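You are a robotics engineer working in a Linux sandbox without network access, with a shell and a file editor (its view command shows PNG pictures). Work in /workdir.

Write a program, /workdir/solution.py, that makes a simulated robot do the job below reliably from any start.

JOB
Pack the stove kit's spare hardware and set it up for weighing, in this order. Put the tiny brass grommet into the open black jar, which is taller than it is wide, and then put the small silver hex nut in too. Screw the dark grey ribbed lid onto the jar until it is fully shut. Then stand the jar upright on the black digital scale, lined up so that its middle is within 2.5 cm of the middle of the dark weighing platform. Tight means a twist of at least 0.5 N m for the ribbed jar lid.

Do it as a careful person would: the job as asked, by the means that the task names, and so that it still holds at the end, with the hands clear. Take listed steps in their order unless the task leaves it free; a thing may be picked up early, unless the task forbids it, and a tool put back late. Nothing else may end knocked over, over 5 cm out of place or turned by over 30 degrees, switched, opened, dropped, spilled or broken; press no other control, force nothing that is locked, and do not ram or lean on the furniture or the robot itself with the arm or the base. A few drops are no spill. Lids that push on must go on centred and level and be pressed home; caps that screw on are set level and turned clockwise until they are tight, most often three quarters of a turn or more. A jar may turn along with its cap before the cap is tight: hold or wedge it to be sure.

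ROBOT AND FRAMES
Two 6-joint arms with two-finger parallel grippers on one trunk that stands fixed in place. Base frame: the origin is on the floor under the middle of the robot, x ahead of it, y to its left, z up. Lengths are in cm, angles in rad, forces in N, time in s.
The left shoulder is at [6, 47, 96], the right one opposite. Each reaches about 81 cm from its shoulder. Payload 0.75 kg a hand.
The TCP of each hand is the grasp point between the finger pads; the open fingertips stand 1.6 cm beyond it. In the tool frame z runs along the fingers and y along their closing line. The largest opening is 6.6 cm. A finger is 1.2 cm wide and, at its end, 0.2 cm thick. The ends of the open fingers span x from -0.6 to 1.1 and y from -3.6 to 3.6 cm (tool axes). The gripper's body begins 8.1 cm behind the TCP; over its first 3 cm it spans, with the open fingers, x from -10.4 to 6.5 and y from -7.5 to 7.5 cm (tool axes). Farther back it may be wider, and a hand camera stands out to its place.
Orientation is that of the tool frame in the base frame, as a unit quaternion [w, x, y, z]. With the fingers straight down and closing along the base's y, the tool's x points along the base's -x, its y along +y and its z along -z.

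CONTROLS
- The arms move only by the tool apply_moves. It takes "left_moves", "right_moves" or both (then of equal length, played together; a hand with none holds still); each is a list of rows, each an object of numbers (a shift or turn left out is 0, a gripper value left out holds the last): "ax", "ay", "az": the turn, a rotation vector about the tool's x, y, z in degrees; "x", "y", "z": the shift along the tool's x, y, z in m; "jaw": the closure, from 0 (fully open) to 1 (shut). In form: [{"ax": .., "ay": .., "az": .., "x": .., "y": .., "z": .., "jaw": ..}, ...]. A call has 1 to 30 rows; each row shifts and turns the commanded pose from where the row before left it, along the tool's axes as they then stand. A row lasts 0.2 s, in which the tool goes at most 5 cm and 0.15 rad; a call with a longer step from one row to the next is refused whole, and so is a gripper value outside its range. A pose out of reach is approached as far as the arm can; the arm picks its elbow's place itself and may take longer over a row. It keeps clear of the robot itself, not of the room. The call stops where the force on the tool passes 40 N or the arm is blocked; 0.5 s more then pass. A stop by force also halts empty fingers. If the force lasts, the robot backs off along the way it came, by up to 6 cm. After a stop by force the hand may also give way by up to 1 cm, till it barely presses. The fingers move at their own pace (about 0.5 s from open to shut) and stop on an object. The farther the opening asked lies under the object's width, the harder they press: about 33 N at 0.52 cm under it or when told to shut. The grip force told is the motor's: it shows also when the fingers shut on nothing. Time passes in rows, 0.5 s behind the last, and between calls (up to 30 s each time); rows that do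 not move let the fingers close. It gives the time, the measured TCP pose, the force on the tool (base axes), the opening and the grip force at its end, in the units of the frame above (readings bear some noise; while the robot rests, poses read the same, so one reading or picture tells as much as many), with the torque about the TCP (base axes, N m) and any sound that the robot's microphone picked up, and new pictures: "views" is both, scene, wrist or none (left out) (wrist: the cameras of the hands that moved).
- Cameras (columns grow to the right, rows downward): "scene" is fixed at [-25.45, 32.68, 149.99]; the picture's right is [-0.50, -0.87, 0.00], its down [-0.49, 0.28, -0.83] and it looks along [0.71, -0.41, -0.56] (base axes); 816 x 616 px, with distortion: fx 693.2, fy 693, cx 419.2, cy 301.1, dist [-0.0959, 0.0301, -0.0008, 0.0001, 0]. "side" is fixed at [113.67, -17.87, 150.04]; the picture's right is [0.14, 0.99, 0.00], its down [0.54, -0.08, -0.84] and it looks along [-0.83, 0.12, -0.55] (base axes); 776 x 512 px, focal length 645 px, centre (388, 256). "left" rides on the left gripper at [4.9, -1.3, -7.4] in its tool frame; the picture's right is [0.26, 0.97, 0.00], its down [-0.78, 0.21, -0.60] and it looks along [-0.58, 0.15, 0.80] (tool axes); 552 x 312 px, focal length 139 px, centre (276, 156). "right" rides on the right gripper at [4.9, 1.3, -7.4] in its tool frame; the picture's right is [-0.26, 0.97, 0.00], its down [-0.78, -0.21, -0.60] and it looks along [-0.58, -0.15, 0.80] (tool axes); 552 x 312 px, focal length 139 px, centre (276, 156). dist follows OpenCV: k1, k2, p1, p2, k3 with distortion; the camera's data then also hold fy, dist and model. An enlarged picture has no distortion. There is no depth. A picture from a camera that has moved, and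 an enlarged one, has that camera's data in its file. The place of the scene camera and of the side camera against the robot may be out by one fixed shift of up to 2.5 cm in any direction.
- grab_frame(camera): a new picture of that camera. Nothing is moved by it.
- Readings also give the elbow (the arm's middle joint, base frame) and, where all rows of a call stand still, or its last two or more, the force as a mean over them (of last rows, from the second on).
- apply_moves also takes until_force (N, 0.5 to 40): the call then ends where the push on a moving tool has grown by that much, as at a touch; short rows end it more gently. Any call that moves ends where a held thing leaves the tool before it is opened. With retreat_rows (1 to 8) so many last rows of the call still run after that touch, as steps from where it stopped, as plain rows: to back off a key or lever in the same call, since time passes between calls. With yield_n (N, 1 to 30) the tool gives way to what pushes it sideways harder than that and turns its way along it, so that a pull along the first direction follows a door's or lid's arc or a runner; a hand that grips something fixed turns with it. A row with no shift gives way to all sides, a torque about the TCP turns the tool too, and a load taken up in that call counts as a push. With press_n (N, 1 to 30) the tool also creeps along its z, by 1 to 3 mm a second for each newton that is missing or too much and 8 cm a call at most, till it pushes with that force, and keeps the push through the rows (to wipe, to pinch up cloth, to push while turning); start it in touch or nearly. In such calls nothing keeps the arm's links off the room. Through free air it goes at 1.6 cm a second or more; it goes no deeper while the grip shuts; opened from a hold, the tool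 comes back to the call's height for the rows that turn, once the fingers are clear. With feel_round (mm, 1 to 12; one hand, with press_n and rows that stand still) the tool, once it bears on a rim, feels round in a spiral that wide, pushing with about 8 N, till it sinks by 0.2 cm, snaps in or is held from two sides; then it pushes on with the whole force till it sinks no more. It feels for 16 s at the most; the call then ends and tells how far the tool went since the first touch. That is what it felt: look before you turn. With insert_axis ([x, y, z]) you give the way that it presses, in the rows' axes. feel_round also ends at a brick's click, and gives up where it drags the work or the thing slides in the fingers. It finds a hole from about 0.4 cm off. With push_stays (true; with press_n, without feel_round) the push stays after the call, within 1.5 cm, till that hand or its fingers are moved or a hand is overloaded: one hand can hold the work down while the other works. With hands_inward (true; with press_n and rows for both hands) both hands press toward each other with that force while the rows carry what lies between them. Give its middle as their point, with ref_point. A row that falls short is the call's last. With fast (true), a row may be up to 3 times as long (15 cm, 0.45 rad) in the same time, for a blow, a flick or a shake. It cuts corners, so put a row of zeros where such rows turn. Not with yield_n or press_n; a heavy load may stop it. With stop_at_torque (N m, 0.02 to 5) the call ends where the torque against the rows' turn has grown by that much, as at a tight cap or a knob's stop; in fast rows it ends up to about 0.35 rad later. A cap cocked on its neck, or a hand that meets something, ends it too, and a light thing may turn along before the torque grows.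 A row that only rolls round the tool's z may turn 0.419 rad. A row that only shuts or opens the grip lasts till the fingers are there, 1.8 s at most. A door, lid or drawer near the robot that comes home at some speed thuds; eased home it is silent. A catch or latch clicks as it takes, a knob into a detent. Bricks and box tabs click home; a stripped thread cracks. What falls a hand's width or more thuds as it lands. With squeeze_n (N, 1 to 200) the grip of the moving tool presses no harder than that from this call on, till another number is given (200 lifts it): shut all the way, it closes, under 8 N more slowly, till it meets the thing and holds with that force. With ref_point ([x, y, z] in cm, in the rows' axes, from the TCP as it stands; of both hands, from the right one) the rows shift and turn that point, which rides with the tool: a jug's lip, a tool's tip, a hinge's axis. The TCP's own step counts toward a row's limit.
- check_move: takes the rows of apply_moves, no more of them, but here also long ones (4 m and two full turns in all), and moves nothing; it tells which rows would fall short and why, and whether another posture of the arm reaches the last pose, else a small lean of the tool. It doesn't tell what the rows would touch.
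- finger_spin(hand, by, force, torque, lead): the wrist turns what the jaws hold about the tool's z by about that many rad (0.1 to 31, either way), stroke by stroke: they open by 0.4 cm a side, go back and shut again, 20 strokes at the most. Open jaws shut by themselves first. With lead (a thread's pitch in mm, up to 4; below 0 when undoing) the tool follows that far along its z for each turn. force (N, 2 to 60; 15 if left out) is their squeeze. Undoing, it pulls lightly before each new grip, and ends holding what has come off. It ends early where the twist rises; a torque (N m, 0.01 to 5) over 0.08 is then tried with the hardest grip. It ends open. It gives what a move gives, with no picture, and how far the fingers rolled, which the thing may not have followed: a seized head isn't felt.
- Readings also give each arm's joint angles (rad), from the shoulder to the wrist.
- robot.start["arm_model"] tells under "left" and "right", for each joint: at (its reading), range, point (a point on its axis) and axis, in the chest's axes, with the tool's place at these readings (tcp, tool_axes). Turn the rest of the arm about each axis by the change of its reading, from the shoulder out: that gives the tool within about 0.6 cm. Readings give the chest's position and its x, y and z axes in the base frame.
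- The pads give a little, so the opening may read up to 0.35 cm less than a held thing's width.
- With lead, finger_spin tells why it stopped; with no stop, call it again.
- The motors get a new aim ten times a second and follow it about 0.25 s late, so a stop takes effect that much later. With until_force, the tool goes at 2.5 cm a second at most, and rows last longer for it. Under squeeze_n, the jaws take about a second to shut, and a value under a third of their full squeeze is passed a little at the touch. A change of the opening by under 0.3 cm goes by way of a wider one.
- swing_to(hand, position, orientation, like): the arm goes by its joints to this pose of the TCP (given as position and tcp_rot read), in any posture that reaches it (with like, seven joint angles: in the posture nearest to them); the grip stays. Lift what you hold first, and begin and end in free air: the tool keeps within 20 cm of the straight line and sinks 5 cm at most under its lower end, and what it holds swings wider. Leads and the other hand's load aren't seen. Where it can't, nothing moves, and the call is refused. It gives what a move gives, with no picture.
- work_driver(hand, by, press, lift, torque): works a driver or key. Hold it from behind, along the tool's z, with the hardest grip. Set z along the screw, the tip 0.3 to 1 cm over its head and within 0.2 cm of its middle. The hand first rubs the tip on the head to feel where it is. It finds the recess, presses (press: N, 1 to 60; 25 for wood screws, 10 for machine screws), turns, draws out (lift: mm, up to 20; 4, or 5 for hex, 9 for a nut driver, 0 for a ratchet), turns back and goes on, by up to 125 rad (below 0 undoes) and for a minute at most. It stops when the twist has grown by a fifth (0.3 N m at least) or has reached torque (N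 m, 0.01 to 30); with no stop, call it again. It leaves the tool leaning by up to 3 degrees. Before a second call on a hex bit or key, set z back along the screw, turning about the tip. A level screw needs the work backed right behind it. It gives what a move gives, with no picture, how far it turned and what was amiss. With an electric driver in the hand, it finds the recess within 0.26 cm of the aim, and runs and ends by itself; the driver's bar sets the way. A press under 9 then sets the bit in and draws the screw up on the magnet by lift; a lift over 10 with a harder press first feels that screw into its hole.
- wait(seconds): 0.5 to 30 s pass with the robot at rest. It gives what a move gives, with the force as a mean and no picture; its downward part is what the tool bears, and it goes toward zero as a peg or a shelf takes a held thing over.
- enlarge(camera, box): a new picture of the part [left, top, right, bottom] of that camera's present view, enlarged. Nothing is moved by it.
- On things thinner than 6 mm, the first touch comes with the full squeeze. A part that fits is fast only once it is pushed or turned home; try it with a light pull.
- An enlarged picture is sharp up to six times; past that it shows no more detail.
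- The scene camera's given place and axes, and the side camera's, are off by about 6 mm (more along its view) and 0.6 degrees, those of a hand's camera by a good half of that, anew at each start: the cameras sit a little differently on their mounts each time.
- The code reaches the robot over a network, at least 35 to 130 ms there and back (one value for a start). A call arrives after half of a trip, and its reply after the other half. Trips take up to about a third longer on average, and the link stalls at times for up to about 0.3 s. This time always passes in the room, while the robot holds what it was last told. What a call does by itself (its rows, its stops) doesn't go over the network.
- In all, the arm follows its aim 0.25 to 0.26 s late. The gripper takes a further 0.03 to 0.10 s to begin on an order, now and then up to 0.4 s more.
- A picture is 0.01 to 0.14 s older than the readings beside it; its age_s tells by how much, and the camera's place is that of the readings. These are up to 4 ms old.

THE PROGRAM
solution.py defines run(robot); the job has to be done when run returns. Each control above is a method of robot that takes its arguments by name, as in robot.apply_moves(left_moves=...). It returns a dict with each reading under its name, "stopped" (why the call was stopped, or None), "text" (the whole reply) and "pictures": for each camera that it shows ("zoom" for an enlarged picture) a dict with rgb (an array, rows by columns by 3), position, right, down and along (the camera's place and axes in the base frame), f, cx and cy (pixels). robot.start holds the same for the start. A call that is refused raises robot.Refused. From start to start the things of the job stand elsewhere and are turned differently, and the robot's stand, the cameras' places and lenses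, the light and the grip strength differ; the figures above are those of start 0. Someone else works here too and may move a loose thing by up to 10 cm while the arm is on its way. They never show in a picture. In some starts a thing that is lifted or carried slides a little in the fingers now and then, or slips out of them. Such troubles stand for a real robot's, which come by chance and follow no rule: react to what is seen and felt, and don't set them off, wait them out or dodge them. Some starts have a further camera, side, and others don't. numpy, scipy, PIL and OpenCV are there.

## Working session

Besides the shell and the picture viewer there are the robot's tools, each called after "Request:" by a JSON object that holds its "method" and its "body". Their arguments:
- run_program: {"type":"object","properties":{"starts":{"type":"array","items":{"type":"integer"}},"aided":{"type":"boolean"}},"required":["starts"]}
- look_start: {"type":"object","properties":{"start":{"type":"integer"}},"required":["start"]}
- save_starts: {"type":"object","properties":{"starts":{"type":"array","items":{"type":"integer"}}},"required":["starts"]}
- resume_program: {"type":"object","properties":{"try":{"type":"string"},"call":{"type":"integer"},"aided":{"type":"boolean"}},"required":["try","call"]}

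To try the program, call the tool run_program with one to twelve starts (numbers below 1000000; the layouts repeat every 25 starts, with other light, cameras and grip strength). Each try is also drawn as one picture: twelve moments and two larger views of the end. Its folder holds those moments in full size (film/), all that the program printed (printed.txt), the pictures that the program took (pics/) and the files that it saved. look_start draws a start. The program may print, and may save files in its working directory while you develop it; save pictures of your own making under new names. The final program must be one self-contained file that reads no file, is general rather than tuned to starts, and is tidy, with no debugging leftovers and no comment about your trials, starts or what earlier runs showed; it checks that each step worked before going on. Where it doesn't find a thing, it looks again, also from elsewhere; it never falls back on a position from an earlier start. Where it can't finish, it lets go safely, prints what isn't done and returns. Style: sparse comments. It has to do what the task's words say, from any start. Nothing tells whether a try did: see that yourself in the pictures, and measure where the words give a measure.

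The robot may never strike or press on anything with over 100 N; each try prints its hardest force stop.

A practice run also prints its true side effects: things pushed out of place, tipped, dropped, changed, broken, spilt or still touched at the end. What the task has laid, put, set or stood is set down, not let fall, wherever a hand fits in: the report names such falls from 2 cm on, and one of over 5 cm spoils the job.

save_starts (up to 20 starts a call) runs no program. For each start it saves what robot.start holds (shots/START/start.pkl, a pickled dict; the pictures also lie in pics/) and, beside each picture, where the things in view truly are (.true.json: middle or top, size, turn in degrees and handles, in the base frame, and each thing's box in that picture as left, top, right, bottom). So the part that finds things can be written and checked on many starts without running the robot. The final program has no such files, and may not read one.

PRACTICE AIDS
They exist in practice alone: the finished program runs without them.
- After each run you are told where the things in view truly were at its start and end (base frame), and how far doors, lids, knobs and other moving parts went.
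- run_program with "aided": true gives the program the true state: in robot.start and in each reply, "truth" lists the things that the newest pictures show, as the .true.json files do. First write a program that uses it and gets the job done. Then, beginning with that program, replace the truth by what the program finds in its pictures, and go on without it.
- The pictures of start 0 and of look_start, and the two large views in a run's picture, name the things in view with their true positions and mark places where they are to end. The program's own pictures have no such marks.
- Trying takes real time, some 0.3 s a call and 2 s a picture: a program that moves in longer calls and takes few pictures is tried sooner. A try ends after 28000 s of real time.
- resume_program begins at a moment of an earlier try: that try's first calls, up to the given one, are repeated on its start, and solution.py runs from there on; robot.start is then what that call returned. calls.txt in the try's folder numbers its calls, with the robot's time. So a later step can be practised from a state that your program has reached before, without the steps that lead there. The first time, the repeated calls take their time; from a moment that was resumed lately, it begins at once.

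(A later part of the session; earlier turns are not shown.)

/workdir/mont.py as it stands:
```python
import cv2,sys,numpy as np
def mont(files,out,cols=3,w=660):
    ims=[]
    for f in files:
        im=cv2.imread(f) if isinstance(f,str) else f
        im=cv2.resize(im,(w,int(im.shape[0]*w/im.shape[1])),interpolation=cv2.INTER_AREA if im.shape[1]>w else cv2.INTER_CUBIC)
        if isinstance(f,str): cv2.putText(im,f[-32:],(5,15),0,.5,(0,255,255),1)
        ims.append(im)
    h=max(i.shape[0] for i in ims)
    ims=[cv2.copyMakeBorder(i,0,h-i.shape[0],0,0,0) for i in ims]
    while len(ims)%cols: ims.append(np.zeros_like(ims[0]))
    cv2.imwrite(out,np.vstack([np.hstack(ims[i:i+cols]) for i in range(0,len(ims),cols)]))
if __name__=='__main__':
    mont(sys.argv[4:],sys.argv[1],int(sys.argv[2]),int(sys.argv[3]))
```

View /workdir/v/a.png

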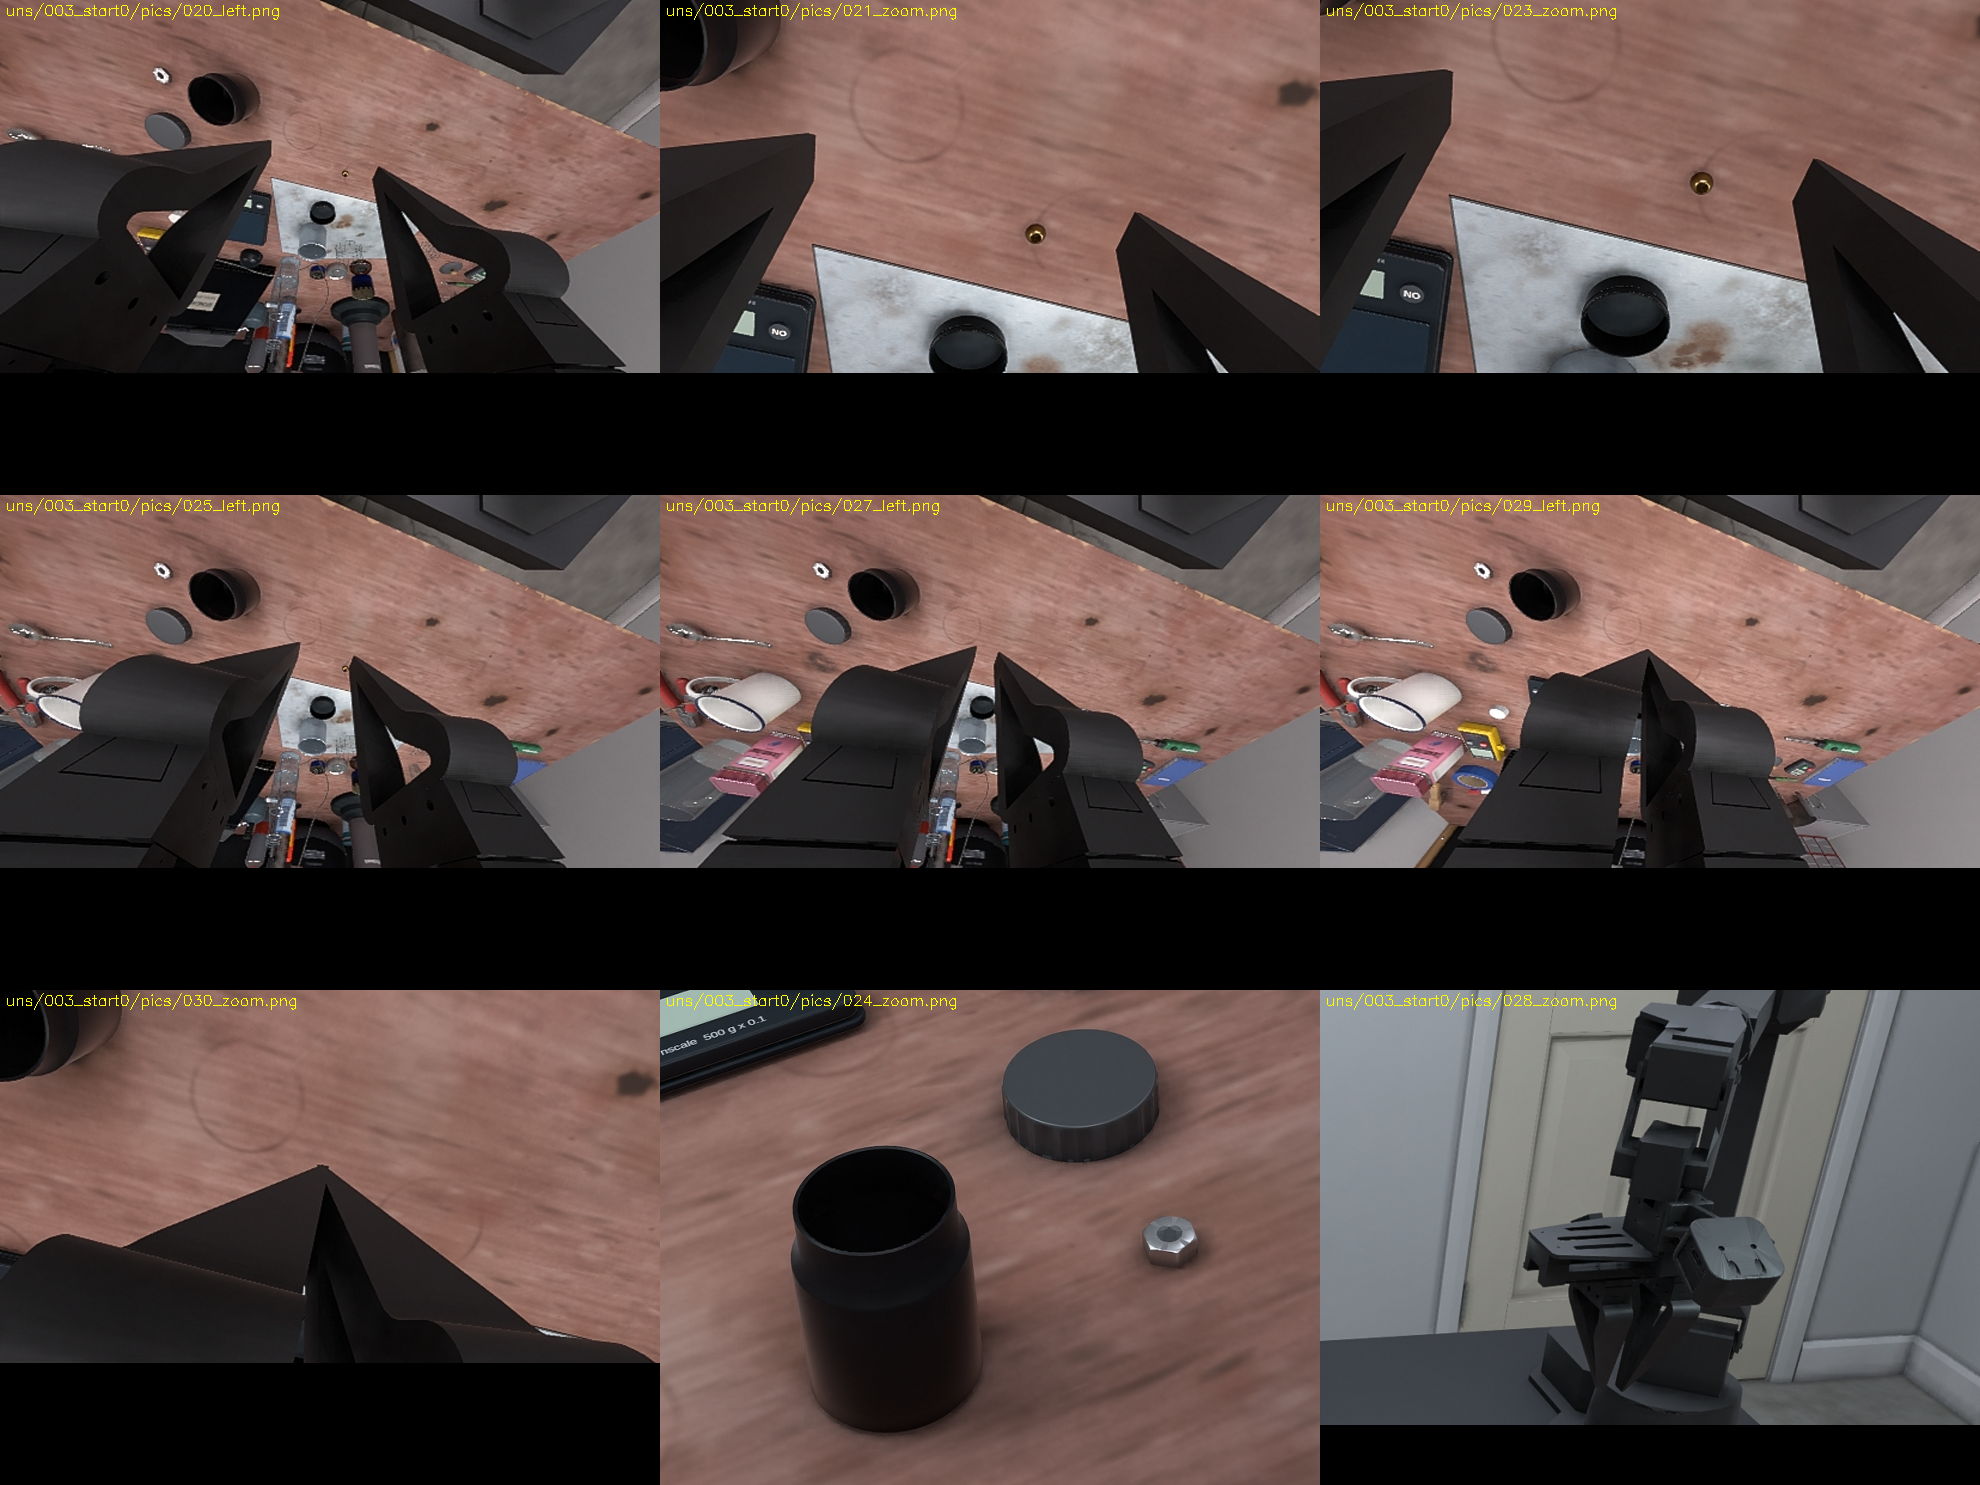

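```bash
cd /workdir; cat > kin.py <<'E'
import numpy as np, pickle, time
from scipy.spatial.transform import Rotation as Ro
np.set_printoptions(precision=3,suppress=True,linewidth=200)
J6=[0,1,3,4,5,6]
def rot(v): return Ro.from_rotvec(v).as_matrix()
def rvec(R): return Ro.from_matrix(R).as_rotvec()
def pose(r,h):
    q=list(r[h+'_tcp_rot']);return np.array(r[h+'_position'],float),Ro.from_quat(q[1:]+q[:1]).as_matrix()
def joints(r,h): return np.array(r[h+'_joint angles'])[J6]
DOWN=np.diag([-1.,1,-1])
def orient(az,tilt=0,roll=0):
    return rot([0,0,az])@rot([0,-tilt,0])@DOWN@rot([0,0,roll])
class Kin:
    def __init__(s,start,h):
        m=start['arm_model'][h]; o=np.array([0,0,96.])
        s.at=np.array(m['at'])[J6]; s.pt=np.array(m['point'])[J6]+o; s.ax=np.array(m['axis'])[J6]; s.ax/=np.linalg.norm(s.ax,axis=1)[:,None]
        s.rng=np.array(m['range'])[J6]; s.p=np.array(m['tcp'])+o; s.R=Ro.from_matrix(np.array(m['tool_axes']).T).as_matrix()
    def fk(s,q):
        R=np.eye(3);t=np.zeros(3);A=[];P=[]
        for a,p,d in zip(s.ax,s.pt,q-s.at):
            A.append(R@a);P.append(R@p+t);Q=rot(a*d);t=t+R@(p-Q@p);R=R@Q
        p=R@s.p+t;A=np.array(A)
        return p,R@s.R,np.vstack([np.cross(A,p-np.array(P)).T,A.T])
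    def ik(s,p,R,q):
        q=q.copy();W=np.array([1,1,1,20,20,20.])
        for i in range(60):
            a,B,J=s.fk(q);e=np.r_[p-a,rvec(R@B.T)]*W
            if np.abs(e).max()<1e-4:break
            J=J*W[:,None];d=np.linalg.solve(J.T@J+.05*np.eye(6),J.T@e);q+=d*min(1,.4/np.abs(d).max())
        return q,np.abs(e).max()
class Dev:
    def __init__(s,robot):
        s.robot=robot;s.log=[];s.r=robot.start
        s.kin={h:Kin(robot.start,h) for h in('left','right')}
        s.cmd={h:pose(robot.start,h) for h in s.kin}
    def call(s,n,tag=None,**k):
        r=getattr(s.robot,n)(**k)
        if 'left_position' in r: s.r=r
        s.log.append(dict(n=n,k=k,r=r,cmd=dict(s.cmd),tag=tag,last=s.r if s.r is not r else None));return r
    def rows(s,h,p,R,v=3.,w=.12):
        p0,R0=s.cmd[h];d=rvec(R0.T@R);n=int(max(1,np.ceil(np.linalg.norm(p-p0)/v),np.ceil(np.linalg.norm(d)/w)))
        out=[]
        for i in range(n):
            t=(R0@rot(d*i/n)).T@(p-p0)/n/100;a=np.degrees(d/n)
            out.append(dict(zip(('x','y','z','ax','ay','az'),map(float,np.r_[t,a]))))
        s.cmd[h]=(np.array(p,float),R);return out
    def go(s,h,p,R,v=3.,w=.12,tag=None,**k):
        rows=s.rows(h,np.array(p,float),R,v,w)
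        while len(rows)>30: s.call('apply_moves',**{h+'_moves':rows[:30]});rows=rows[30:]
        r=s.call('apply_moves',tag,**{h+'_moves':rows},**k)
        if r['stopped']: print('STOP',r['stopped'])
        return r
    def save(s):
        pickle.dump((s.robot.start,s.log),open('log.pkl','wb'))
E
cat > solution.py <<'E'
import sys; sys.path.insert(0,'/workdir')
from kin import *
def run(robot):
    d=Dev(robot); D=np.radians
    rs=np.random.RandomState(0)
    for h,sg in (('left',1),('right',-1)):
        home=d.cmd[h]
        L=[(40,30,112,-20,10,0),(42,15,112,-40,15,0),(42,0,112,-50,25,0),(52,10,110,-40,35,0),(40,20,104,0,0,0),(38,20,104,-40,0,0),(38,20,104,-90,0,0),(38,20,104,-140,0,0),(38,20,104,40,0,0),(38,20,104,100,0,0),
           (35,5,102,-50,0,0),(32,0,102,-50,0,0),(45,25,100,-30,0,0),(45,25,100,-30,30,0),(50,15,100,-35,55,0),(38,30,98,-20,0,0),(38,30,92,-20,0,0),(38,30,90,-20,0,0),(38,30,110,0,0,0)]
        if h=='right': L=[(40,30,112,-20,10,0),(42,15,112,-40,15,0),(42,0,112,-50,25,0),(42,-12,110,-55,40,0),(38,20,104,-40,0,0),(38,20,104,-90,0,0),(38,20,104,-140,0,0),(38,20,104,40,0,0),(32,0,102,-50,0,0),(40,0,102,-50,55,0),(38,20,92,-20,0,0),(38,20,110,0,0,0)]
        for x,y,z,az,t,ro in L:
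            r=d.go(h,[x,y*sg,z],orient(D(az*sg),D(t),D(ro)),views='wrist',tag='view')
            p,R=pose(r,h);print(h,x,y,z,az,t,p-d.cmd[h][0],np.degrees(rvec(R@d.cmd[h][1].T)),r[h+'_ft_force'],r[h+'_moment'])
        if h=='left':
          for base in ([36,28,102],[32,0,102]):
            d.go(h,base,orient(D(-40)))
            K=d.kin[h];q0,_=K.ik(*d.cmd[h],joints(d.r,h))
            for i in range(25):
                q=q0+rs.randn(6)*np.array([.012,.012,.02,.04,.04,.04])
                p,R,_=K.fk(q);d.go(h,p,R,tag='jit',views='wrist' if i<8 else 'none')
        d.go(h,*home)
    d.save()
E
```

```text
(no output)
```

Request:
{"method": "run_program", "body": {"starts": [0,2,7]}}

```text
start 0: the program ran to its end; ended at 121 s after 85 calls; force stops 0; side effects: none; picture: runs/004_start0/film.png
truly, at the start (base frame, cm): brass grommet middle [42.5, 33.2, 86.4], turned 156.0 degrees; black parts jar middle [34.4, 13.9, 89.8], turned 111.0 degrees; nut middle [34.9, 3.6, 86.4], turned 108.0 degrees; scale platform top [62.2, 14.0, 87.8], turned -90.0 degrees; shallow black cup middle [52.8, 31.6, 87.1], turned -90.0 degrees; scale power button middle [54.2, 18.3, 87.6], slid to -0.0 (shut 0.0, open 0.2); aluminium pot middle [61.1, 31.3, 89.1], turned -90.0 degrees; aluminium heat sheet middle [59.4, 38.0, 86.1], turned -90.0 degrees; scale tare button middle [54.2, 9.7, 87.6], slid to -0.0 (shut 0.0, open 0.2); ribbed jar lid middle [43.0, 3.0, 86.8], turned -90.0 degrees; sponge middle [54.0, -31.5, 87.6]; small mesh pot stand middle [63.9, 41.8, 88.0], turned -62.0 degrees; black digital scale middle [60.0, 14.0, 86.9], turned -90.0 degrees; thermometer probe middle [75.6, 27.2, 98.1], turned -90.0 degrees
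truly, at the end (base frame, cm): brass grommet middle [42.5, 33.2, 86.4], turned 156.0 degrees; black parts jar middle [34.4, 13.9, 89.8], turned 111.0 degrees; nut middle [34.9, 3.6, 86.4], turned 108.0 degrees; scale platform top [62.2, 14.0, 87.8], turned -90.0 degrees; shallow black cup middle [52.8, 31.6, 87.1], turned -90.0 degrees; sponge middle [54.0, -31.5, 87.6]; scale power button middle [54.2, 18.3, 87.6], slid to -0.0 (shut 0.0, open 0.2); teaspoon middle [50.5, -15.0, 86.7], turned -87.0 degrees; aluminium pot middle [61.1, 31.3, 89.1], turned -90.0 degrees; aluminium heat sheet middle [59.4, 38.0, 86.1], turned -90.0 degrees; scale tare button middle [54.2, 9.7, 87.6], slid to -0.0 (shut 0.0, open 0.2); small mesh pot stand middle [63.9, 41.8, 88.0], turned -62.0 degrees; ribbed jar lid middle [43.0, 3.0, 86.8], turned -90.0 degrees; steel tea infuser middle [65.0, -23.5, 91.2], turned -90.0 degrees; black digital scale middle [60.0, 14.0, 86.9], turned -90.0 degrees; enamel mug middle [60.0, -12.0, 90.0], turned -120.0 degrees
truly, parts that move: scale power button slides from 0 (shut) to 2 (open) mm: -0 at the start, -0 to -0 on the way, -0 at the end; scale tare button slides from 0 (shut) to 2 (open) mm: -0 at the start, -0 to -0 on the way, -0 at the end; thermometer power button slides from 0 (shut) to 2 (open) mm: -0 at the start, -0 to -0 on the way, -0 at the end; thermometer unit button slides from 0 (shut) to 2 (open) mm: -0 at the start, -0 to -0 on the way, -0 at the end
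 3.7] [0.08, 0.2, 0.01]
left 38 20 104 -140 0 [-0.37  1.78 -0.52] [2.124 1.871 1.474] [8.2, -6.2, 1.6] [-0.01, 0.13, 0.04]
left 38 20 104 40 0 [-0.49  1.67 -0.47] [1.801 1.753 0.857] [4.6, -4.2, -1.0] [0.03, -0.14, -0.02]
left 38 20 104 100 0 [-0.47  1.71 -0.43] [1.957 1.798 0.873] [8.0, -6.1, -0.2] [-0.05, 0.08, -0.05]
left 35 5 102 -50 0 [-0.2   2.    0.15] [1.316 0.651 1.947] [-11.9, 17.8, -8.1] [-0.17, -0.28, 0.04]
left 32 0 102 -50 0 [-0.12  1.87 -0.03] [1.37  0.499 1.226] [-12.4, 23.0, -9.0] [-0.18, -0.18, -0.02]
left 45 25 100 -30 0 [-0.69  1.78 -0.74] [1.708 2.39  1.149] [17.5, -9.5, 2.9] [0.06, 0.3, 0.02]
left 45 25 100 -30 30 [-0.64  1.97 -0.58] [1.745 2.3   1.259] [13.4, -8.1, 1.2] [0.19, 0.12, -0.01]
left 50 15 100 -35 55 [-0.84  2.52  0.37] [1.119 1.417 1.52 ] [-6.5, 5.1, 2.4] [0.12, 0.2, 0.06]
left 38 30 98 -20 0 [-1.02  1.89 -0.01] [1.314 1.514 1.   ] [-2.4, 0.5, -7.3] [-0.09, -0.19, -0.02]
left 38 30 92 -20 0 [-1.01  1.92  1.12] [0.644 0.352 1.245] [1.7, 0.4, 6.2] [0.01, 0.22, 0.01]
left 38 30 90 -20 0 [-0.97  1.9   1.13] [0.624 0.239 1.245] [2.5, -0.1, 5.7] [0.02, 0.26, 0.03]
left 38 30 110 0 0 [-0.65  1.72 -0.07] [1.375 1.719 1.146] [-3.7, 2.5, -7.2] [-0.13, -0.14, -0.04]
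right 40 30 112 -20 10 [-0.35 -0.17  0.03] [-0.389  0.143 -0.025] [-11.2, -6.2, -7.3] [-0.06, 0.32, 0.0]
right 42 15 112 -40 15 [ 0.04 -0.27  0.03] [-0.577 -0.11  -0.566] [-13.3, -13.4, -13.0] [0.16, -0.29, -0.07]
right 42 0 112 -50 25 [ 0.11 -1.41 -0.27] [-1.126  0.501 -0.928] [-6.8, -9.8, -3.8] [0.3, -0.15, 0.04]
right 42 -12 110 -55 40 [ -0.04 -11.37   1.  ] [-11.144   7.915  -4.807] [-4.3, -6.3, 1.9] [-0.25, 0.31, 0.08]
right 38 20 104 -40 0 [ -2.67 -10.75   7.07] [-10.727   8.318  -4.822] [13.8, 9.0, 6.6] [0.25, -0.25, 0.02]
right 38 20 104 -90 0 [ -2.8  -11.     7.03] [-10.964   8.69   -5.117] [12.1, 7.9, 5.9] [-0.1, 0.07, -0.07]
right 38 20 104 -140 0 [ -2.82 -11.02   6.99] [-11.03    8.66   -5.355] [7.8, 5.6, 1.5] [0.02, -0.01, -0.05]
right 38 20 104 40 0 [ -2.91 -11.07   7.03] [-10.889   8.734  -4.268] [6.0, 4.4, 0.2] [0.0, -0.16, 0.07]
right 32 0 102 -50 0 [ -1.92 -11.65   4.79] [-10.59    7.486  -5.623] [-12.4, -17.9, -9.3] [0.28, -0.27, -0.08]
right 40 0 102 -50 55 [ -1.99 -11.92   2.62] [-12.044   8.815  -4.902] [10.6, 12.6, 2.4] [-0.11, 0.2, 0.03]
right 38 20 92 -20 0 [ -4.67 -12.97   8.38] [-9.594  6.817 -4.506] [0.4, 0.8, 3.6] [0.22, -0.21, 0.02]
right 38 20 110 0 0 [ -2.53 -10.34   7.16] [-10.223   7.696  -4.365] [-13.5, -9.8, -14.2] [0.14, -0.17, 0.08]

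start 2: the program ran to its end; ended at 121 s after 85 calls; force stops 0; side effects: none; picture: runs/004_start2/film.png
truly, at the start (base frame, cm): brass grommet middle [29.7, 29.5, 86.4], turned 166.0 degrees; black parts jar middle [33.0, 12.0, 89.8], turned -57.0 degrees; nut middle [34.6, 3.8, 86.4], turned -155.0 degrees; scale platform top [62.2, 14.0, 87.8], turned -90.0 degrees; shallow black cup middle [52.8, 31.6, 87.1], turned -90.0 degrees; scale power button middle [54.2, 18.3, 87.6], slid to -0.0 (shut 0.0, open 0.2); aluminium pot middle [61.1, 31.3, 89.1], turned -90.0 degrees; aluminium heat sheet middle [59.4, 38.0, 86.1], turned -90.0 degrees; sponge middle [54.0, -31.5, 87.6]; ribbed jar lid middle [43.0, 3.0, 86.8], turned -90.0 degrees; scale tare button middle [54.2, 9.7, 87.6], slid to -0.0 (shut 0.0, open 0.2); small mesh pot stand middle [63.9, 41.8, 88.0], turned -62.0 degrees; black digital scale middle [60.0, 14.0, 86.9], turned -90.0 degrees
truly, at the end (base frame, cm): brass grommet middle [29.7, 29.5, 86.4], turned 166.0 degrees; black parts jar middle [33.0, 12.0, 89.8], turned -57.0 degrees; nut middle [34.6, 3.8, 86.4], turned -155.0 degrees; scale platform top [62.2, 14.0, 87.8], turned -90.0 degrees; sponge middle [54.0, -31.5, 87.6]; shallow black cup middle [52.8, 31.6, 87.1], turned -90.0 degrees; teaspoon middle [50.5, -15.0, 86.7], turned -87.0 degrees; scale power button middle [54.2, 18.3, 87.6], slid to -0.0 (shut 0.0, open 0.2); aluminium pot middle [61.1, 31.3, 89.1], turned -90.0 degrees; aluminium heat sheet middle [59.4, 38.0, 86.1], turned -90.0 degrees; steel tea infuser middle [65.0, -23.5, 91.2], turned -90.0 degrees; ribbed jar lid middle [43.0, 3.0, 86.8], turned -90.0 degrees; scale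 tare button middle [54.2, 9.7, 87.6], slid to -0.0 (shut 0.0, open 0.2); enamel mug middle [60.0, -12.0, 90.0], turned -120.0 degrees; small mesh pot stand middle [63.9, 41.8, 88.0], turned -62.0 degrees
truly, parts that move: scale power button slides from 0 (shut) to 2 (open) mm: -0 at the start, -0 to -0 on the way, -0 at the end; scale tare button slides from 0 (shut) to 2 (open) mm: -0 at the start, -0 to -0 on the way, -0 at the end; thermometer power button slides from 0 (shut) to 2 (open) mm: -0 at the start, -0 to -0 on the way, -0 at the end; thermometer unit button slides from 0 (shut) to 2 (open) mm: -0 at the start, -0 to -0 on the way, -0 at the end
26, 0.06]
left 38 20 104 -140 0 [-0.28  1.44 -0.77] [1.879 1.537 1.581] [10.2, -7.8, 1.5] [0.0, -0.09, 0.04]
left 38 20 104 40 0 [-0.44  1.43 -0.73] [1.841 1.646 0.75 ] [10.5, -7.5, 1.4] [0.03, 0.24, -0.02]
left 38 20 104 100 0 [-0.39  1.42 -0.7 ] [1.635 1.77  0.389] [3.6, -3.6, -3.3] [-0.09, -0.25, -0.02]
left 35 5 102 -50 0 [-0.14  1.77  0.1 ] [1.011 0.541 1.691] [-11.8, 18.4, -7.3] [-0.06, -0.12, 0.06]
left 32 0 102 -50 0 [-0.06  1.75 -0.05] [1.018 0.284 1.074] [-15.3, 25.6, -11.5] [-0.27, -0.24, -0.07]
left 45 25 100 -30 0 [-0.65  1.37 -0.94] [1.597 2.419 1.038] [19.8, -11.2, 4.4] [0.12, 0.46, 0.07]
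left 45 25 100 -30 30 [-0.54  1.67 -0.64] [1.551 2.091 0.868] [15.1, -7.4, 2.0] [0.06, 0.32, 0.0]
left 50 15 100 -35 55 [-0.77  2.12  0.31] [0.856 0.907 1.197] [-4.6, 4.2, 2.5] [0.19, 0.29, 0.05]
left 38 30 98 -20 0 [-0.91  1.64 -0.59] [1.221 1.646 0.661] [-1.7, 0.2, -9.3] [-0.09, -0.36, -0.05]
left 38 30 92 -20 0 [-0.76  1.53  1.03] [ 0.338 -0.06   0.661] [1.9, -2.1, 7.1] [0.15, 0.28, -0.04]
left 38 30 90 -20 0 [-0.74  1.61  1.04] [ 0.339 -0.06   0.887] [1.5, -1.5, 7.6] [0.17, 0.38, 0.01]
left 38 30 110 0 0 [-0.56  1.45 -0.57] [1.26  1.833 1.031] [-2.4, 3.1, -9.7] [-0.28, -0.27, -0.06]
right 40 30 112 -20 10 [-0.41 -0.16 -0.09] [-0.492  0.125 -0.147] [-10.9, -6.1, -7.1] [-0.09, 0.29, 0.0]
right 42 15 112 -40 15 [-0.02 -0.13 -0.19] [-0.577 -0.11  -0.566] [-13.0, -13.2, -11.4] [0.08, -0.24, -0.07]
right 42 0 112 -50 25 [ 0.04 -1.36 -0.37] [-1.364  0.54  -1.111] [-6.8, -8.0, -4.0] [0.27, -0.14, 0.07]
right 42 -12 110 -55 40 [  0.01 -12.26   1.11] [-12.143   8.846  -5.567] [2.9, 3.6, 3.9] [-0.19, 0.22, 0.11]
right 38 20 104 -40 0 [ -3.07 -11.8    8.13] [-12.116   9.418  -5.329] [11.0, 6.9, 4.2] [0.16, -0.32, 0.02]
right 38 20 104 -90 0 [ -3.16 -11.98   8.19] [-12.283   9.517  -5.613] [4.4, 2.3, -1.4] [0.14, -0.25, -0.02]
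right 38 20 104 -140 0 [ -3.18 -12.05   8.26] [-12.293   9.616  -5.844] [3.1, 1.6, -1.7] [-0.08, -0.06, -0.06]
right 38 20 104 40 0 [ -3.2  -12.1    8.29] [-12.251   9.722  -4.968] [6.4, 3.0, 1.3] [0.15, 0.01, 0.09]
right 32 0 102 -50 0 [ -2.02 -12.56   5.62] [-12.015   8.353  -6.149] [-12.2, -17.4, -9.4] [0.18, -0.3, -0.04]
right 40 0 102 -50 55 [ -2.16 -13.05   3.42] [-13.119   9.799  -5.553] [9.4, 12.2, 3.4] [-0.25, 0.23, -0.05]
right 38 20 92 -20 0 [ -5.27 -14.24   9.67] [-10.93    7.752  -4.941] [0.9, 0.8, 4.4] [0.21, -0.18, 0.06]
right 38 20 110 0 0 [ -2.83 -11.54   6.85] [-11.259   8.846  -3.102] [-13.4, -7.9, -13.1] [0.2, -0.21, 0.08]

start 7: the program ran to its end; ended at 119 s after 85 calls; force stops 0; side effects: none; picture: runs/004_start7/film.png
truly, at the start (base frame, cm): brass grommet middle [24.6, 25.0, 86.4], turned 155.0 degrees; black parts jar middle [41.3, 16.5, 89.8], turned 75.0 degrees; nut middle [26.5, 6.9, 86.4], turned -97.0 degrees; scale platform top [62.2, 14.0, 87.8], turned -90.0 degrees; shallow black cup middle [52.8, 31.6, 87.1], turned -90.0 degrees; scale power button middle [54.2, 18.3, 87.6], slid to -0.0 (shut 0.0, open 0.2); aluminium pot middle [61.1, 31.3, 89.1], turned -90.0 degrees; ribbed jar lid middle [43.0, 3.0, 86.8], turned -90.0 degrees; aluminium heat sheet middle [59.4, 38.0, 86.1], turned -90.0 degrees; sponge middle [54.0, -31.5, 87.6]; scale tare button middle [54.2, 9.7, 87.6], slid to -0.0 (shut 0.0, open 0.2); black digital scale middle [60.0, 14.0, 86.9], turned -90.0 degrees; small mesh pot stand middle [63.9, 41.8, 88.0], turned -62.0 degrees
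truly, at the end (base frame, cm): brass grommet middle [24.6, 25.0, 86.4], turned 155.0 degrees; black parts jar middle [36.0, 15.6, 89.8], turned 78.0 degrees; nut middle [26.5, 6.9, 86.4], turned -97.0 degrees; scale platform top [62.2, 14.0, 87.8], turned -90.0 degrees; sponge middle [54.0, -31.5, 87.6]; shallow black cup middle [52.8, 31.6, 87.1], turned -90.0 degrees; teaspoon middle [50.5, -15.0, 86.7], turned -87.0 degrees; scale power button middle [54.2, 18.3, 87.6], slid to -0.0 (shut 0.0, open 0.2); aluminium pot middle [61.1, 31.3, 89.1], turned -90.0 degrees; aluminium heat sheet middle [59.4, 38.0, 86.1], turned -90.0 degrees; ribbed jar lid middle [43.0, 3.0, 86.8], turned -90.0 degrees; steel tea infuser middle [65.0, -23.5, 91.2], turned -90.0 degrees; scale tare button middle [54.2, 9.7, 87.6], slid to -0.0 (shut 0.0, open 0.2); enamel mug middle [60.0, -12.0, 90.0], turned -120.0 degrees; small mesh pot stand middle [63.9, 41.8, 88.0], turned -62.0 degrees; black digital scale middle [60.0, 14.0, 86.9], turned -90.0 degrees
truly, parts that move: scale power button slides from 0 (shut) to 2 (open) mm: -0 at the start, -0 to -0 on the way, -0 at the end; scale tare button slides from 0 (shut) to 2 (open) mm: -0 at the start, -0 to -0 on the way, -0 at the end; thermometer power button slides from 0 (shut) to 2 (open) mm: -0 at the start, -0 to -0 on the way, -0 at the end; thermometer unit button slides from 0 (shut) to 2 (open) mm: -0 at the start, -0 to -0 on the way, -0 at the end
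0.18, 0.04]
left 38 20 104 -140 0 [-0.32  1.52 -0.73] [1.801 1.753 1.474] [6.0, -3.3, -3.1] [-0.16, -0.08, 0.02]
left 38 20 104 40 0 [-0.42  1.49 -0.63] [1.762 1.861 0.75 ] [7.3, -5.1, 0.9] [0.08, -0.03, -0.04]
left 38 20 104 100 0 [-0.4   1.53 -0.6 ] [1.797 1.785 0.961] [3.7, -1.5, -1.3] [-0.05, 0.08, -0.02]
left 35 5 102 -50 0 [-0.18  1.84  0.02] [0.962 0.436 1.482] [-12.6, 18.6, -7.4] [-0.19, -0.05, 0.05]
left 32 0 102 -50 0 [-0.14  1.74 -0.01] [1.121 0.236 0.97 ] [-13.0, 21.1, -9.1] [-0.15, -0.13, 0.03]
left 45 25 100 -30 0 [-0.67  1.26 -0.9 ] [1.508 2.087 0.927] [13.3, -7.8, 0.1] [-0.13, -0.08, 0.02]
left 45 25 100 -30 30 [-0.64  1.58 -0.62] [1.531 2.326 0.717] [11.7, -8.5, 1.7] [0.16, 0.14, -0.02]
left 50 15 100 -35 55 [-0.79  2.23 -0.2 ] [1.281 1.741 1.161] [-10.7, 8.4, -0.2] [0.09, 0.19, 0.04]
left 38 30 98 -20 0 [-0.89  1.56 -0.41] [1.015 1.799 0.774] [5.8, -4.1, -4.8] [-0.06, -0.26, -0.01]
left 38 30 92 -20 0 [-0.92  1.64  1.02] [0.153 0.206 0.887] [1.1, -1.1, 5.1] [0.14, 0.16, -0.01]
left 38 30 90 -20 0 [-0.92  1.73  1.  ] [0.173 0.319 1.   ] [0.3, -2.0, 6.4] [0.18, 0.2, 0.0]
left 38 30 110 0 0 [-0.56  1.6  -0.45] [1.031 1.719 1.031] [-2.1, 2.8, -8.3] [-0.09, -0.22, -0.01]
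right 40 30 112 -20 10 [-0.32 -0.22 -0.12] [-0.401  0.383 -0.379] [-12.5, -6.2, -8.9] [-0.12, 0.43, 0.03]
right 42 15 112 -40 15 [-0.17 -0.31 -0.31] [-0.551  0.021 -0.226] [-15.6, -15.1, -13.1] [0.23, -0.19, -0.03]
right 42 0 112 -50 25 [ 0.11 -1.36 -0.43] [-1.173  0.602 -0.917] [-6.5, -9.9, -3.3] [0.24, -0.22, -0.06]
right 42 -12 110 -55 40 [ -0.11 -11.17   1.16] [-10.731   7.595  -4.758] [-1.7, -3.9, 2.4] [-0.41, 0.26, -0.01]
right 38 20 104 -40 0 [ -2.52 -10.49   6.89] [-10.815   8.54   -4.423] [16.2, 10.0, 7.2] [0.31, -0.36, 0.01]
right 38 20 104 -90 0 [ -2.71 -10.75   6.97] [-11.133   8.857  -5.038] [9.5, 5.4, 1.0] [0.28, -0.26, 0.04]
right 38 20 104 -140 0 [ -2.76 -10.79   6.95] [-11.173   8.959  -5.142] [10.9, 6.3, 3.7] [0.05, 0.08, -0.01]
right 38 20 104 40 0 [ -2.79 -10.78   6.99] [-10.994   8.771  -4.63 ] [9.0, 5.3, 2.9] [-0.18, 0.28, 0.0]
right 32 0 102 -50 0 [ -1.72 -11.3    4.95] [-10.897   7.336  -5.516] [-13.5, -20.5, -12.4] [0.28, -0.34, -0.03]
right 40 0 102 -50 55 [ -1.93 -11.58   2.5 ] [-11.947   8.968  -4.689] [9.9, 13.9, 2.7] [-0.22, 0.21, -0.02]
right 38 20 92 -20 0 [ -4.6  -12.76   8.56] [-9.626  6.344 -4.279] [0.8, 1.0, 4.6] [0.28, -0.34, 0.06]
right 38 20 110 0 0 [ -2.38 -10.07   6.99] [-10.224   7.467  -4.021] [-14.8, -9.8, -15.1] [0.26, -0.28, 0.11]
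```

```bash
cd /workdir; cat > an1.py <<'E'
from kin import *
import sys
st,log=pickle.load(open('runs/004_start0/log.pkl','rb'))
K={h:Kin(st,h) for h in('left','right')}
for l in log[:5]:
    print(l['r']['text'].split('\n')[-3:], [k for k in l['r'] if 'short' in k or 'reach' in k])
print([l['r']['text'] for l in log if 'right_moves' in l['k']][3])
E=[]
for l in log:
    r=l['r']
    for h in K:
        p,R=pose(r,h);a,B,J=K[h].fk(joints(r,h));E.append(np.r_[p-a,np.degrees(rvec(R@B.T))])
print('fk err',np.abs(E).max(0),np.std(E,0))
# commanded pose offset: true cmd = T * believed cmd
from scipy.optimize import least_squares
L=[l for l in log if 'left_moves' in l['k']][4:]
def dq(x):
    o=[]
    for l in L:
        p,R=l['cmd']['left'];Q=rot(x[3:]);q=joints(l['r'],'left')
        o.append(K['left'].ik(Q@(p-[35,20,100])+[35,20,100]+x[:3],Q@R,q)[0]-q)
    return np.array(o)
x=least_squares(lambda x:dq(x).ravel(),np.zeros(6),x_scale=[1,1,1,.02,.02,.02],diff_step=None,max_nfev=5,jac='2-point').x
x=np.zeros(6)
for it in range(3):
    f=dq(x).ravel();Jm=np.array([(dq(x+e).ravel()-f)/e.sum() for e in np.diag([.1,.1,.1,.005,.005,.005])]).T
    x-=np.linalg.lstsq(Jm,f,rcond=None)[0]
print(x)
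D=dq(x);qp=None
for l,e in zip(L,D):
    q=joints(l['r'],'left');J=K['left'].fk(q)[2];w=np.r_[np.array(l['r']['left_ft_force'])/100,l['r']['left_moment']]
    if qp is not None: print(np.round(e*1000).astype(int),np.round((q-qp)*1000).astype(int),np.round(J.T@w,2))
    qp=q
E
python3 an1.py | head -110
```

```text
["left joints allow a turn about the tool's z of: [3.142, -2.793]", 'chest position: [-0.0, 0.0, 95.99]', 'chest axes: [[1.0, 0.0, 0.0], [0.0, 1.0, 0.0], [0.0, 0.0, 1.0]]'] []
["left joints allow a turn about the tool's z of: [2.967, -2.967]", 'chest position: [-0.0, 0.0, 95.99]', 'chest axes: [[1.0, 0.0, 0.0], [0.0, 1.0, 0.0], [0.0, 0.0, 1.0]]'] []
["left joints allow a turn about the tool's z of: [2.967, -2.967]", 'chest position: [-0.0, 0.0, 95.99]', 'chest axes: [[1.0, 0.0, 0.0], [0.0, 1.0, 0.0], [0.0, 0.0, 1.0]]'] ['left hand out of reach, approached as far as the arm can']
["left joints allow a turn about the tool's z of: [2.967, -2.967]", 'chest position: [-0.0, 0.0, 95.99]', 'chest axes: [[1.0, 0.0, 0.0], [0.0, 1.0, 0.0], [0.0, 0.0, 1.0]]'] []
["left joints allow a turn about the tool's z of: [3.665, -2.269]", 'chest position: [-0.0, 0.0, 95.99]', 'chest axes: [[1.0, 0.0, 0.0], [0.0, 1.0, 0.0], [0.0, 0.0, 1.0]]'] []
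time_s: 97.1
left_position: [33.2, 33.46, 112.46]
left_tcp_rot: [-0.018, -0.01, 1.0, 0.015]
left_ft_force: [7.6, -4.1, 1.3]
left_moment: [0.02, -0.12, 0.06]
left_gripper_width: 6.61
left_grip_force: 0.1
left_joint angles: [0.468, -0.134, 0.0, 1.508, -0.009, 1.813, 0.487]
left_elbow: [7.72, 46.24, 126.22]
right_position: [41.96, 0.63, 111.0]
right_tcp_rot: [0.208, -0.414, 0.881, 0.093]
right_ft_force: [-4.3, -6.3, 1.9]
right_moment: [-0.25, 0.31, 0.08]
right_gripper_width: 6.61
right_grip_force: 0.0
right_joint angles: [0.935, 0.784, 0.0, 0.23, -0.035, 1.669, 0.045]
right_elbow: [21.3, -26.58, 112.99]
right hand out of reach, approached as far as the arm can: row 2 (row 2: the arm is stretched; short by 2.8 cm and 0.052 rad)
right joints allow a turn about the tool's z of: [2.967, -2.967]
chest position: [-0.0, 0.0, 95.99]
chest axes: [[1.0, 0.0, 0.0], [0.0, 1.0, 0.0], [0.0, 0.0, 1.0]]
fk err [0.079 0.054 0.08  0.164 0.185 0.156] [0.02  0.019 0.023 0.045 0.07  0.062]
[-0.571  1.74   0.194  0.022  0.019  0.022]
[  2 -21   5   0  -5  -3] [  28  -54   71    2  -10 -655] [-0.21 -0.12 -4.46 -0.04 -3.25  0.02]
[  2 -17   0   1  -3  -2] [   0   -4    5   -2   -2 -874] [ 0.2  -0.05 -4.35  0.15 -3.08  0.01]
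[  2 -16   0   3  -3  -4] [   0   -1    0   -2   -1 -871] [-0.15  0.22 -2.52  0.03 -1.94  0.04]
[  0 -12  -5  -1   0   5] [   2   -4    4    6   -2 3133] [ 0.18  0.78 -1.1  -0.04 -1.34 -0.02]
[  0 -12  -5   0  -1   9] [   0    0    0   -2    0 1043] [-0.05  0.87 -2.01  0.03 -1.98 -0.05]
[  1  13 -14   6   2 -10] [  269   332  -459     2   110 -2328] [-0.41  2.39  5.73 -0.27  3.93  0.05]
[ -2  17 -26   9  14   2] [ 104  145 -246    0   97   89] [-0.33  2.88  6.04 -0.18  4.93 -0.02]
[ -2 -22   5  -4  -5  -1] [-563 -360  679   -4 -293 -211] [ 0.08 -0.31 -5.24  0.12 -3.65  0.01]
[  2 -19   6  -2 -10   4] [  -9 -314  492   10 -701  -14] [ 0.43  0.21 -4.42  0.03 -2.69 -0.06]
[  4  25 -11 -16 -17   9] [ 127  122   21 -106 -597  141] [-0.35 -1.38  1.25  0.03  0.85  0.04]
[ 0 -2 -9 -4  5  7] [-148  -98  -77   96 1136   14] [ 0.23  2.26  2.51  0.12  0.21 -0.02]
[ 0 23 -1 -3 -4  1] [  -2   39  126   -2 -189    6] [-0.39 -1.97 -1.91 -0.13 -0.05  0.01]
[-1 21  2 -4 -6  1] [  0  31  33   0 -64   0] [-0.38 -1.84 -2.03 -0.09 -0.2   0.03]
[  4  -2 -14  -2   4   4] [   2  -82 -543    0  654  345] [-0.18  1.71  2.62 -0.05  0.64 -0.04]
[  4 -12   5  -2  -2  -5] [  75  -24  288    2 -267 -611] [-0.03 -0.26 -4.25  0.09 -2.5   0.04]
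[ 1 -8  3  2  8 -4] [ 25   0  23  86  65 -36] [-0.16 -0.04 -3.94 -0.06 -2.88 -0.01]
[ -2 -11 -11  -9  -7   5] [ -7  -2  -9 -63 -54  85] [ 0.26  2.35  1.89  0.23  0.1  -0.  ]
[ 2 -8  1 -5  5  2] [ -6   0   0  -7  42 -63] [ 0.08  0.12 -3.28  0.06 -2.54  0.05]
[  2  -9 -16  -2  -3  -5] [ -5  -9 -47  10 -16 -15] [ 0.16  2.54  1.6  -0.04 -0.16 -0.  ]
[ 3 -9  5 -6  5  1] [ 23  -8  33 -29  19  82] [-0.26 -0.03 -4.55 -0.12 -3.33 -0.05]
[ -3  12 -10  -8  -8  -5] [-21   0  -3 -70 -64 -49] [0.21 1.09 4.41 0.47 2.62 0.04]
[ 6 22 -1  2 -2 -7] [  5   0   3  57 -34 -59] [-0.08 -1.65 -1.88 -0.12 -0.1   0.01]
[ 2 18 -3 -6 -3 12] [-33  12   0   2  -8  68] [-0.18 -0.37  1.    0.06  1.19  0.02]
[  4  -6 -14   1   6  -2] [  0   0   0  26  22 -63] [ 0.09  2.02  1.69 -0.08 -0.27 -0.01]
[ 7  0  0 -4  1  9] [16  0  7  2  0 22] [-0.49 -0.91 -3.74 -0.25 -1.75 -0.04]
[ -2  -8 -16  -6   6  -1] [  1   0  -3 -79  28   6] [ 0.09  2.12  1.84  0.27 -0.31 -0.02]
[ -4   1 -15   6   4   3] [-10   0  -2  58  23  19] [ 0.14  1.79  2.61 -0.02  0.4  -0.02]
[  1 -12   0  -1  -5  -5] [ 30  -7  10 -21 -54 -21] [-0.32 -0.01 -4.38 -0.18 -2.71  0.02]
[ -1   8 -16   4   4  -3] [-16  -4 -15  58  44 -38] [ 0.24  1.61  3.26  0.01  1.01 -0.  ]
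[ 8 22  2 -6 -8 11] [ 12   6  33 -33 -51  89] [-0.14 -1.58 -1.56 -0.01  0.13  0.01]
[  2  14 -14   1   5   2] [-17   0  -5  38  45  -4] [0.29 1.52 3.92 0.02 1.47 0.02]
[  7  18  -8 -10   3  -1] [  0   3  -7 -12  63 -80] [-0.23  0.7   4.14 -0.05  2.03  0.02]
[ -1   8 -11   5  -9   6] [ -7   2 -25  47 -80  19] [ 0.23  1.28  3.57 -0.16  1.93 -0.04]
[ 3 11  2 -4 -2  7] [ 35   0  51 -32 -25 105] [-0.39 -1.32 -2.4  -0.1  -0.58 -0.01]
[  3   6 -13  -7   4   0] [-27  -2  -5 -40  53 -35] [0.09 1.61 2.88 0.22 0.64 0.04]
[  5  -8 -11   0  -9  -1] [  6  -7 -18  53 -37 -40] [-0.18  2.22  1.72 -0.25  0.09  0.03]
[ 1 21  0 -7 -3  6] [ -6   4   0 -30 -12  19] [ 0.3  -1.85 -1.8   0.24  0.17 -0.08]
[ -1   1 -19  -2   8  -2] [ -1   0 -10   5  45 -21] [ 0.    1.92  2.75 -0.11  0.45  0.04]
[  5 -11 -15  -3  -1   3] [  8   0 -23  -7  -7  28] [-0.12  2.88  1.66  0.02 -0.3  -0.01]
[ 6 12  0  1 -8  0] [ 23   0   0  23 -54 -39] [-0.04 -1.32 -2.63 -0.09 -0.85  0.01]
[  1  12 -10   6   1   6] [  487   703 -1023   -35   381   522] [-0.47  2.93  5.91 -0.21  4.86 -0.02]
[-2  8  2  1 -8  0] [  2  21 -19 -28   1 -19] [ 0.31  2.39  5.49  0.27  4.97 -0.04]
[  0 -24  -1  10  -8   7] [ 12   2 -14   7 -12  96] [ 0.54  2.91  2.89  0.13  1.58 -0.01]
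[ -2 -11  -3  13  -1  -8] [   0    0    5   47  -29 -126] [-0.18 -1.34 -2.81 -0.12 -2.31  0.02]
[-1 -3 16  6 -4 -1] [  2  -2  18 -12  80  30] [-0.13 -2.19 -2.6   0.07 -1.72 -0.04]
[-7 -3  2  6 -6 -1] [-21   0 -13 -42 -54  28] [ 0.13 -1.83 -2.77  0.14 -1.94 -0.01]
[ -2 -26  -2   0   4 -13] [  3   2   0 -54  38 -51] [-0.18  1.15 -1.39 -0.01 -2.53  0.03]
[ -8 -12   6  15 -14   0] [ -3   0  -5 133 -63  56] [0.57 3.12 4.4  0.01 3.26 0.01]
[ -3 -20  19   7  -2  -1] [  8  -2   4 -58  75  26] [-0.27 -2.26 -4.59 -0.03 -4.04 -0.04]
[-1  6  0  8 -3 -6] [25  0 10 -3  9 -1] [-0.03 -2.43 -2.09 -0.07 -0.73  0.07]
[ -7 -26   8   7 -13  -8] [-12   0 -10 -20 -17 -28] [0.57 2.6  2.91 0.36 1.83 0.01]
[ -4  -4   7  12  -8 -10] [  0   0  21   6 -56 -11] [-0.18 -2.53 -2.79 -0.23 -1.46  0.03]
[-6  1  5  6  2 -3] [-9 -2 28 22 -9 -5] [ 0.43 -2.69 -3.02  0.06 -1.87  0.07]
[-5 -8 -3  8 -4  4] [ -7   4 -56   2  44  16] [0.47 3.3  4.88 0.1  3.47 0.  ]
[ -3 -14  -1   2  -3   2] [ -4  -2  -2 -16 -27  10] [ 0.31 -1.7  -3.79  0.18 -3.26 -0.06]
[-4  2  9  4  2  1] [ -5   0  42 -64  37  14] [ 0.38 -2.65 -2.52  0.14 -1.34 -0.06]
[  0 -13  -8  13  -4  -4] [  2   0 -14  61 -24 -92] [-0.4   3.08  3.46 -0.18  2.18  0.06]
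[ 1  2 -9  1  4  5] [ 21   0  -7 -33  22  38] [-0.49  3.8   5.47  0.03  3.73 -0.03]
[ -6 -11  -1  15   0  -8] [ -5   0  14  71 -42 -24] [ 0.3  -3.17 -4.93  0.05 -3.52  0.09]
[ -5  -5 -17   2   6   4] [-23   0 -12 -36  -6  43] [ 0.18 -1.65 -3.12  0.14 -2.44 -0.05]
[-2 -6  3  7  2  5] [-7  0  8 19 19  4] [-0.11 -2.09 -3.64 -0.09 -3.   -0.  ]
[  4 -24  -6  10   0  -2] [ 23 -11  23  10  -4 -12] [-0.27 -1.16 -5.09 -0.19 -4.98  0.06]
[  2  -4  10  15 -12   4] [  3   2 -75  61  23  47] [ 0.23  3.3   5.68 -0.21  4.57 -0.02]
[-6 17 -7  4  3 -1] [ -7   0  61 -47 -52  15] [ 0.78 -2.94 -2.31  0.44 -0.65 -0.01]
[-3  4 -5  5  3 -7] [ 14   9 -19 -43 134 -82] [-0.44  2.77  5.04 -0.01  3.86  0.03]
[-6  6 -3 10 -1  2] [  -7   -2   10   36 -103   46] [ 0.66 -2.83 -3.1   0.13 -1.62 -0.01]
[  0 -10  -1  -4   4   1] [-579 -815  807  -28   24  104] [ 0.04 -0.02 -4.32  0.15 -3.16 -0.01]
```

```bash
cd /workdir; cat > an2.py <<'E'
from kin import *
import cv2,sys
from mont import mont
st,log=pickle.load(open('runs/004_start0/log.pkl','rb'))
def ortho(c,x0=15,x1=75,y0=-25,y1=55,res=.1,z=86):
    C=np.array([c['right'],c['down'],c['along']]);Km=np.array([[c['f'],0,c['cx']-.5],[0,c['f'],c['cy']-.5],[0,0,1]])
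    H=Km@C@np.array([[0,-res,x1-c['position'][0]],[-res,0,y1-c['position'][1]],[0,0,z-c['position'][2]]])
    return cv2.warpPerspective(c['rgb'][:,:,::-1].copy(),H,(int((y1-y0)/res),int((x1-x0)/res)),flags=cv2.INTER_CUBIC|cv2.WARP_INVERSE_MAP)
V=[l['r']['pictures']['left'] for l in log if l['tag']=='view' and 'left_moves' in l['k']]
mont([ortho(V[i]) for i in (0,1,2,3,4,6,11,14,16)],'v/a.png',3,660)
E
python3 an2.py
```

```text
(no output)
```

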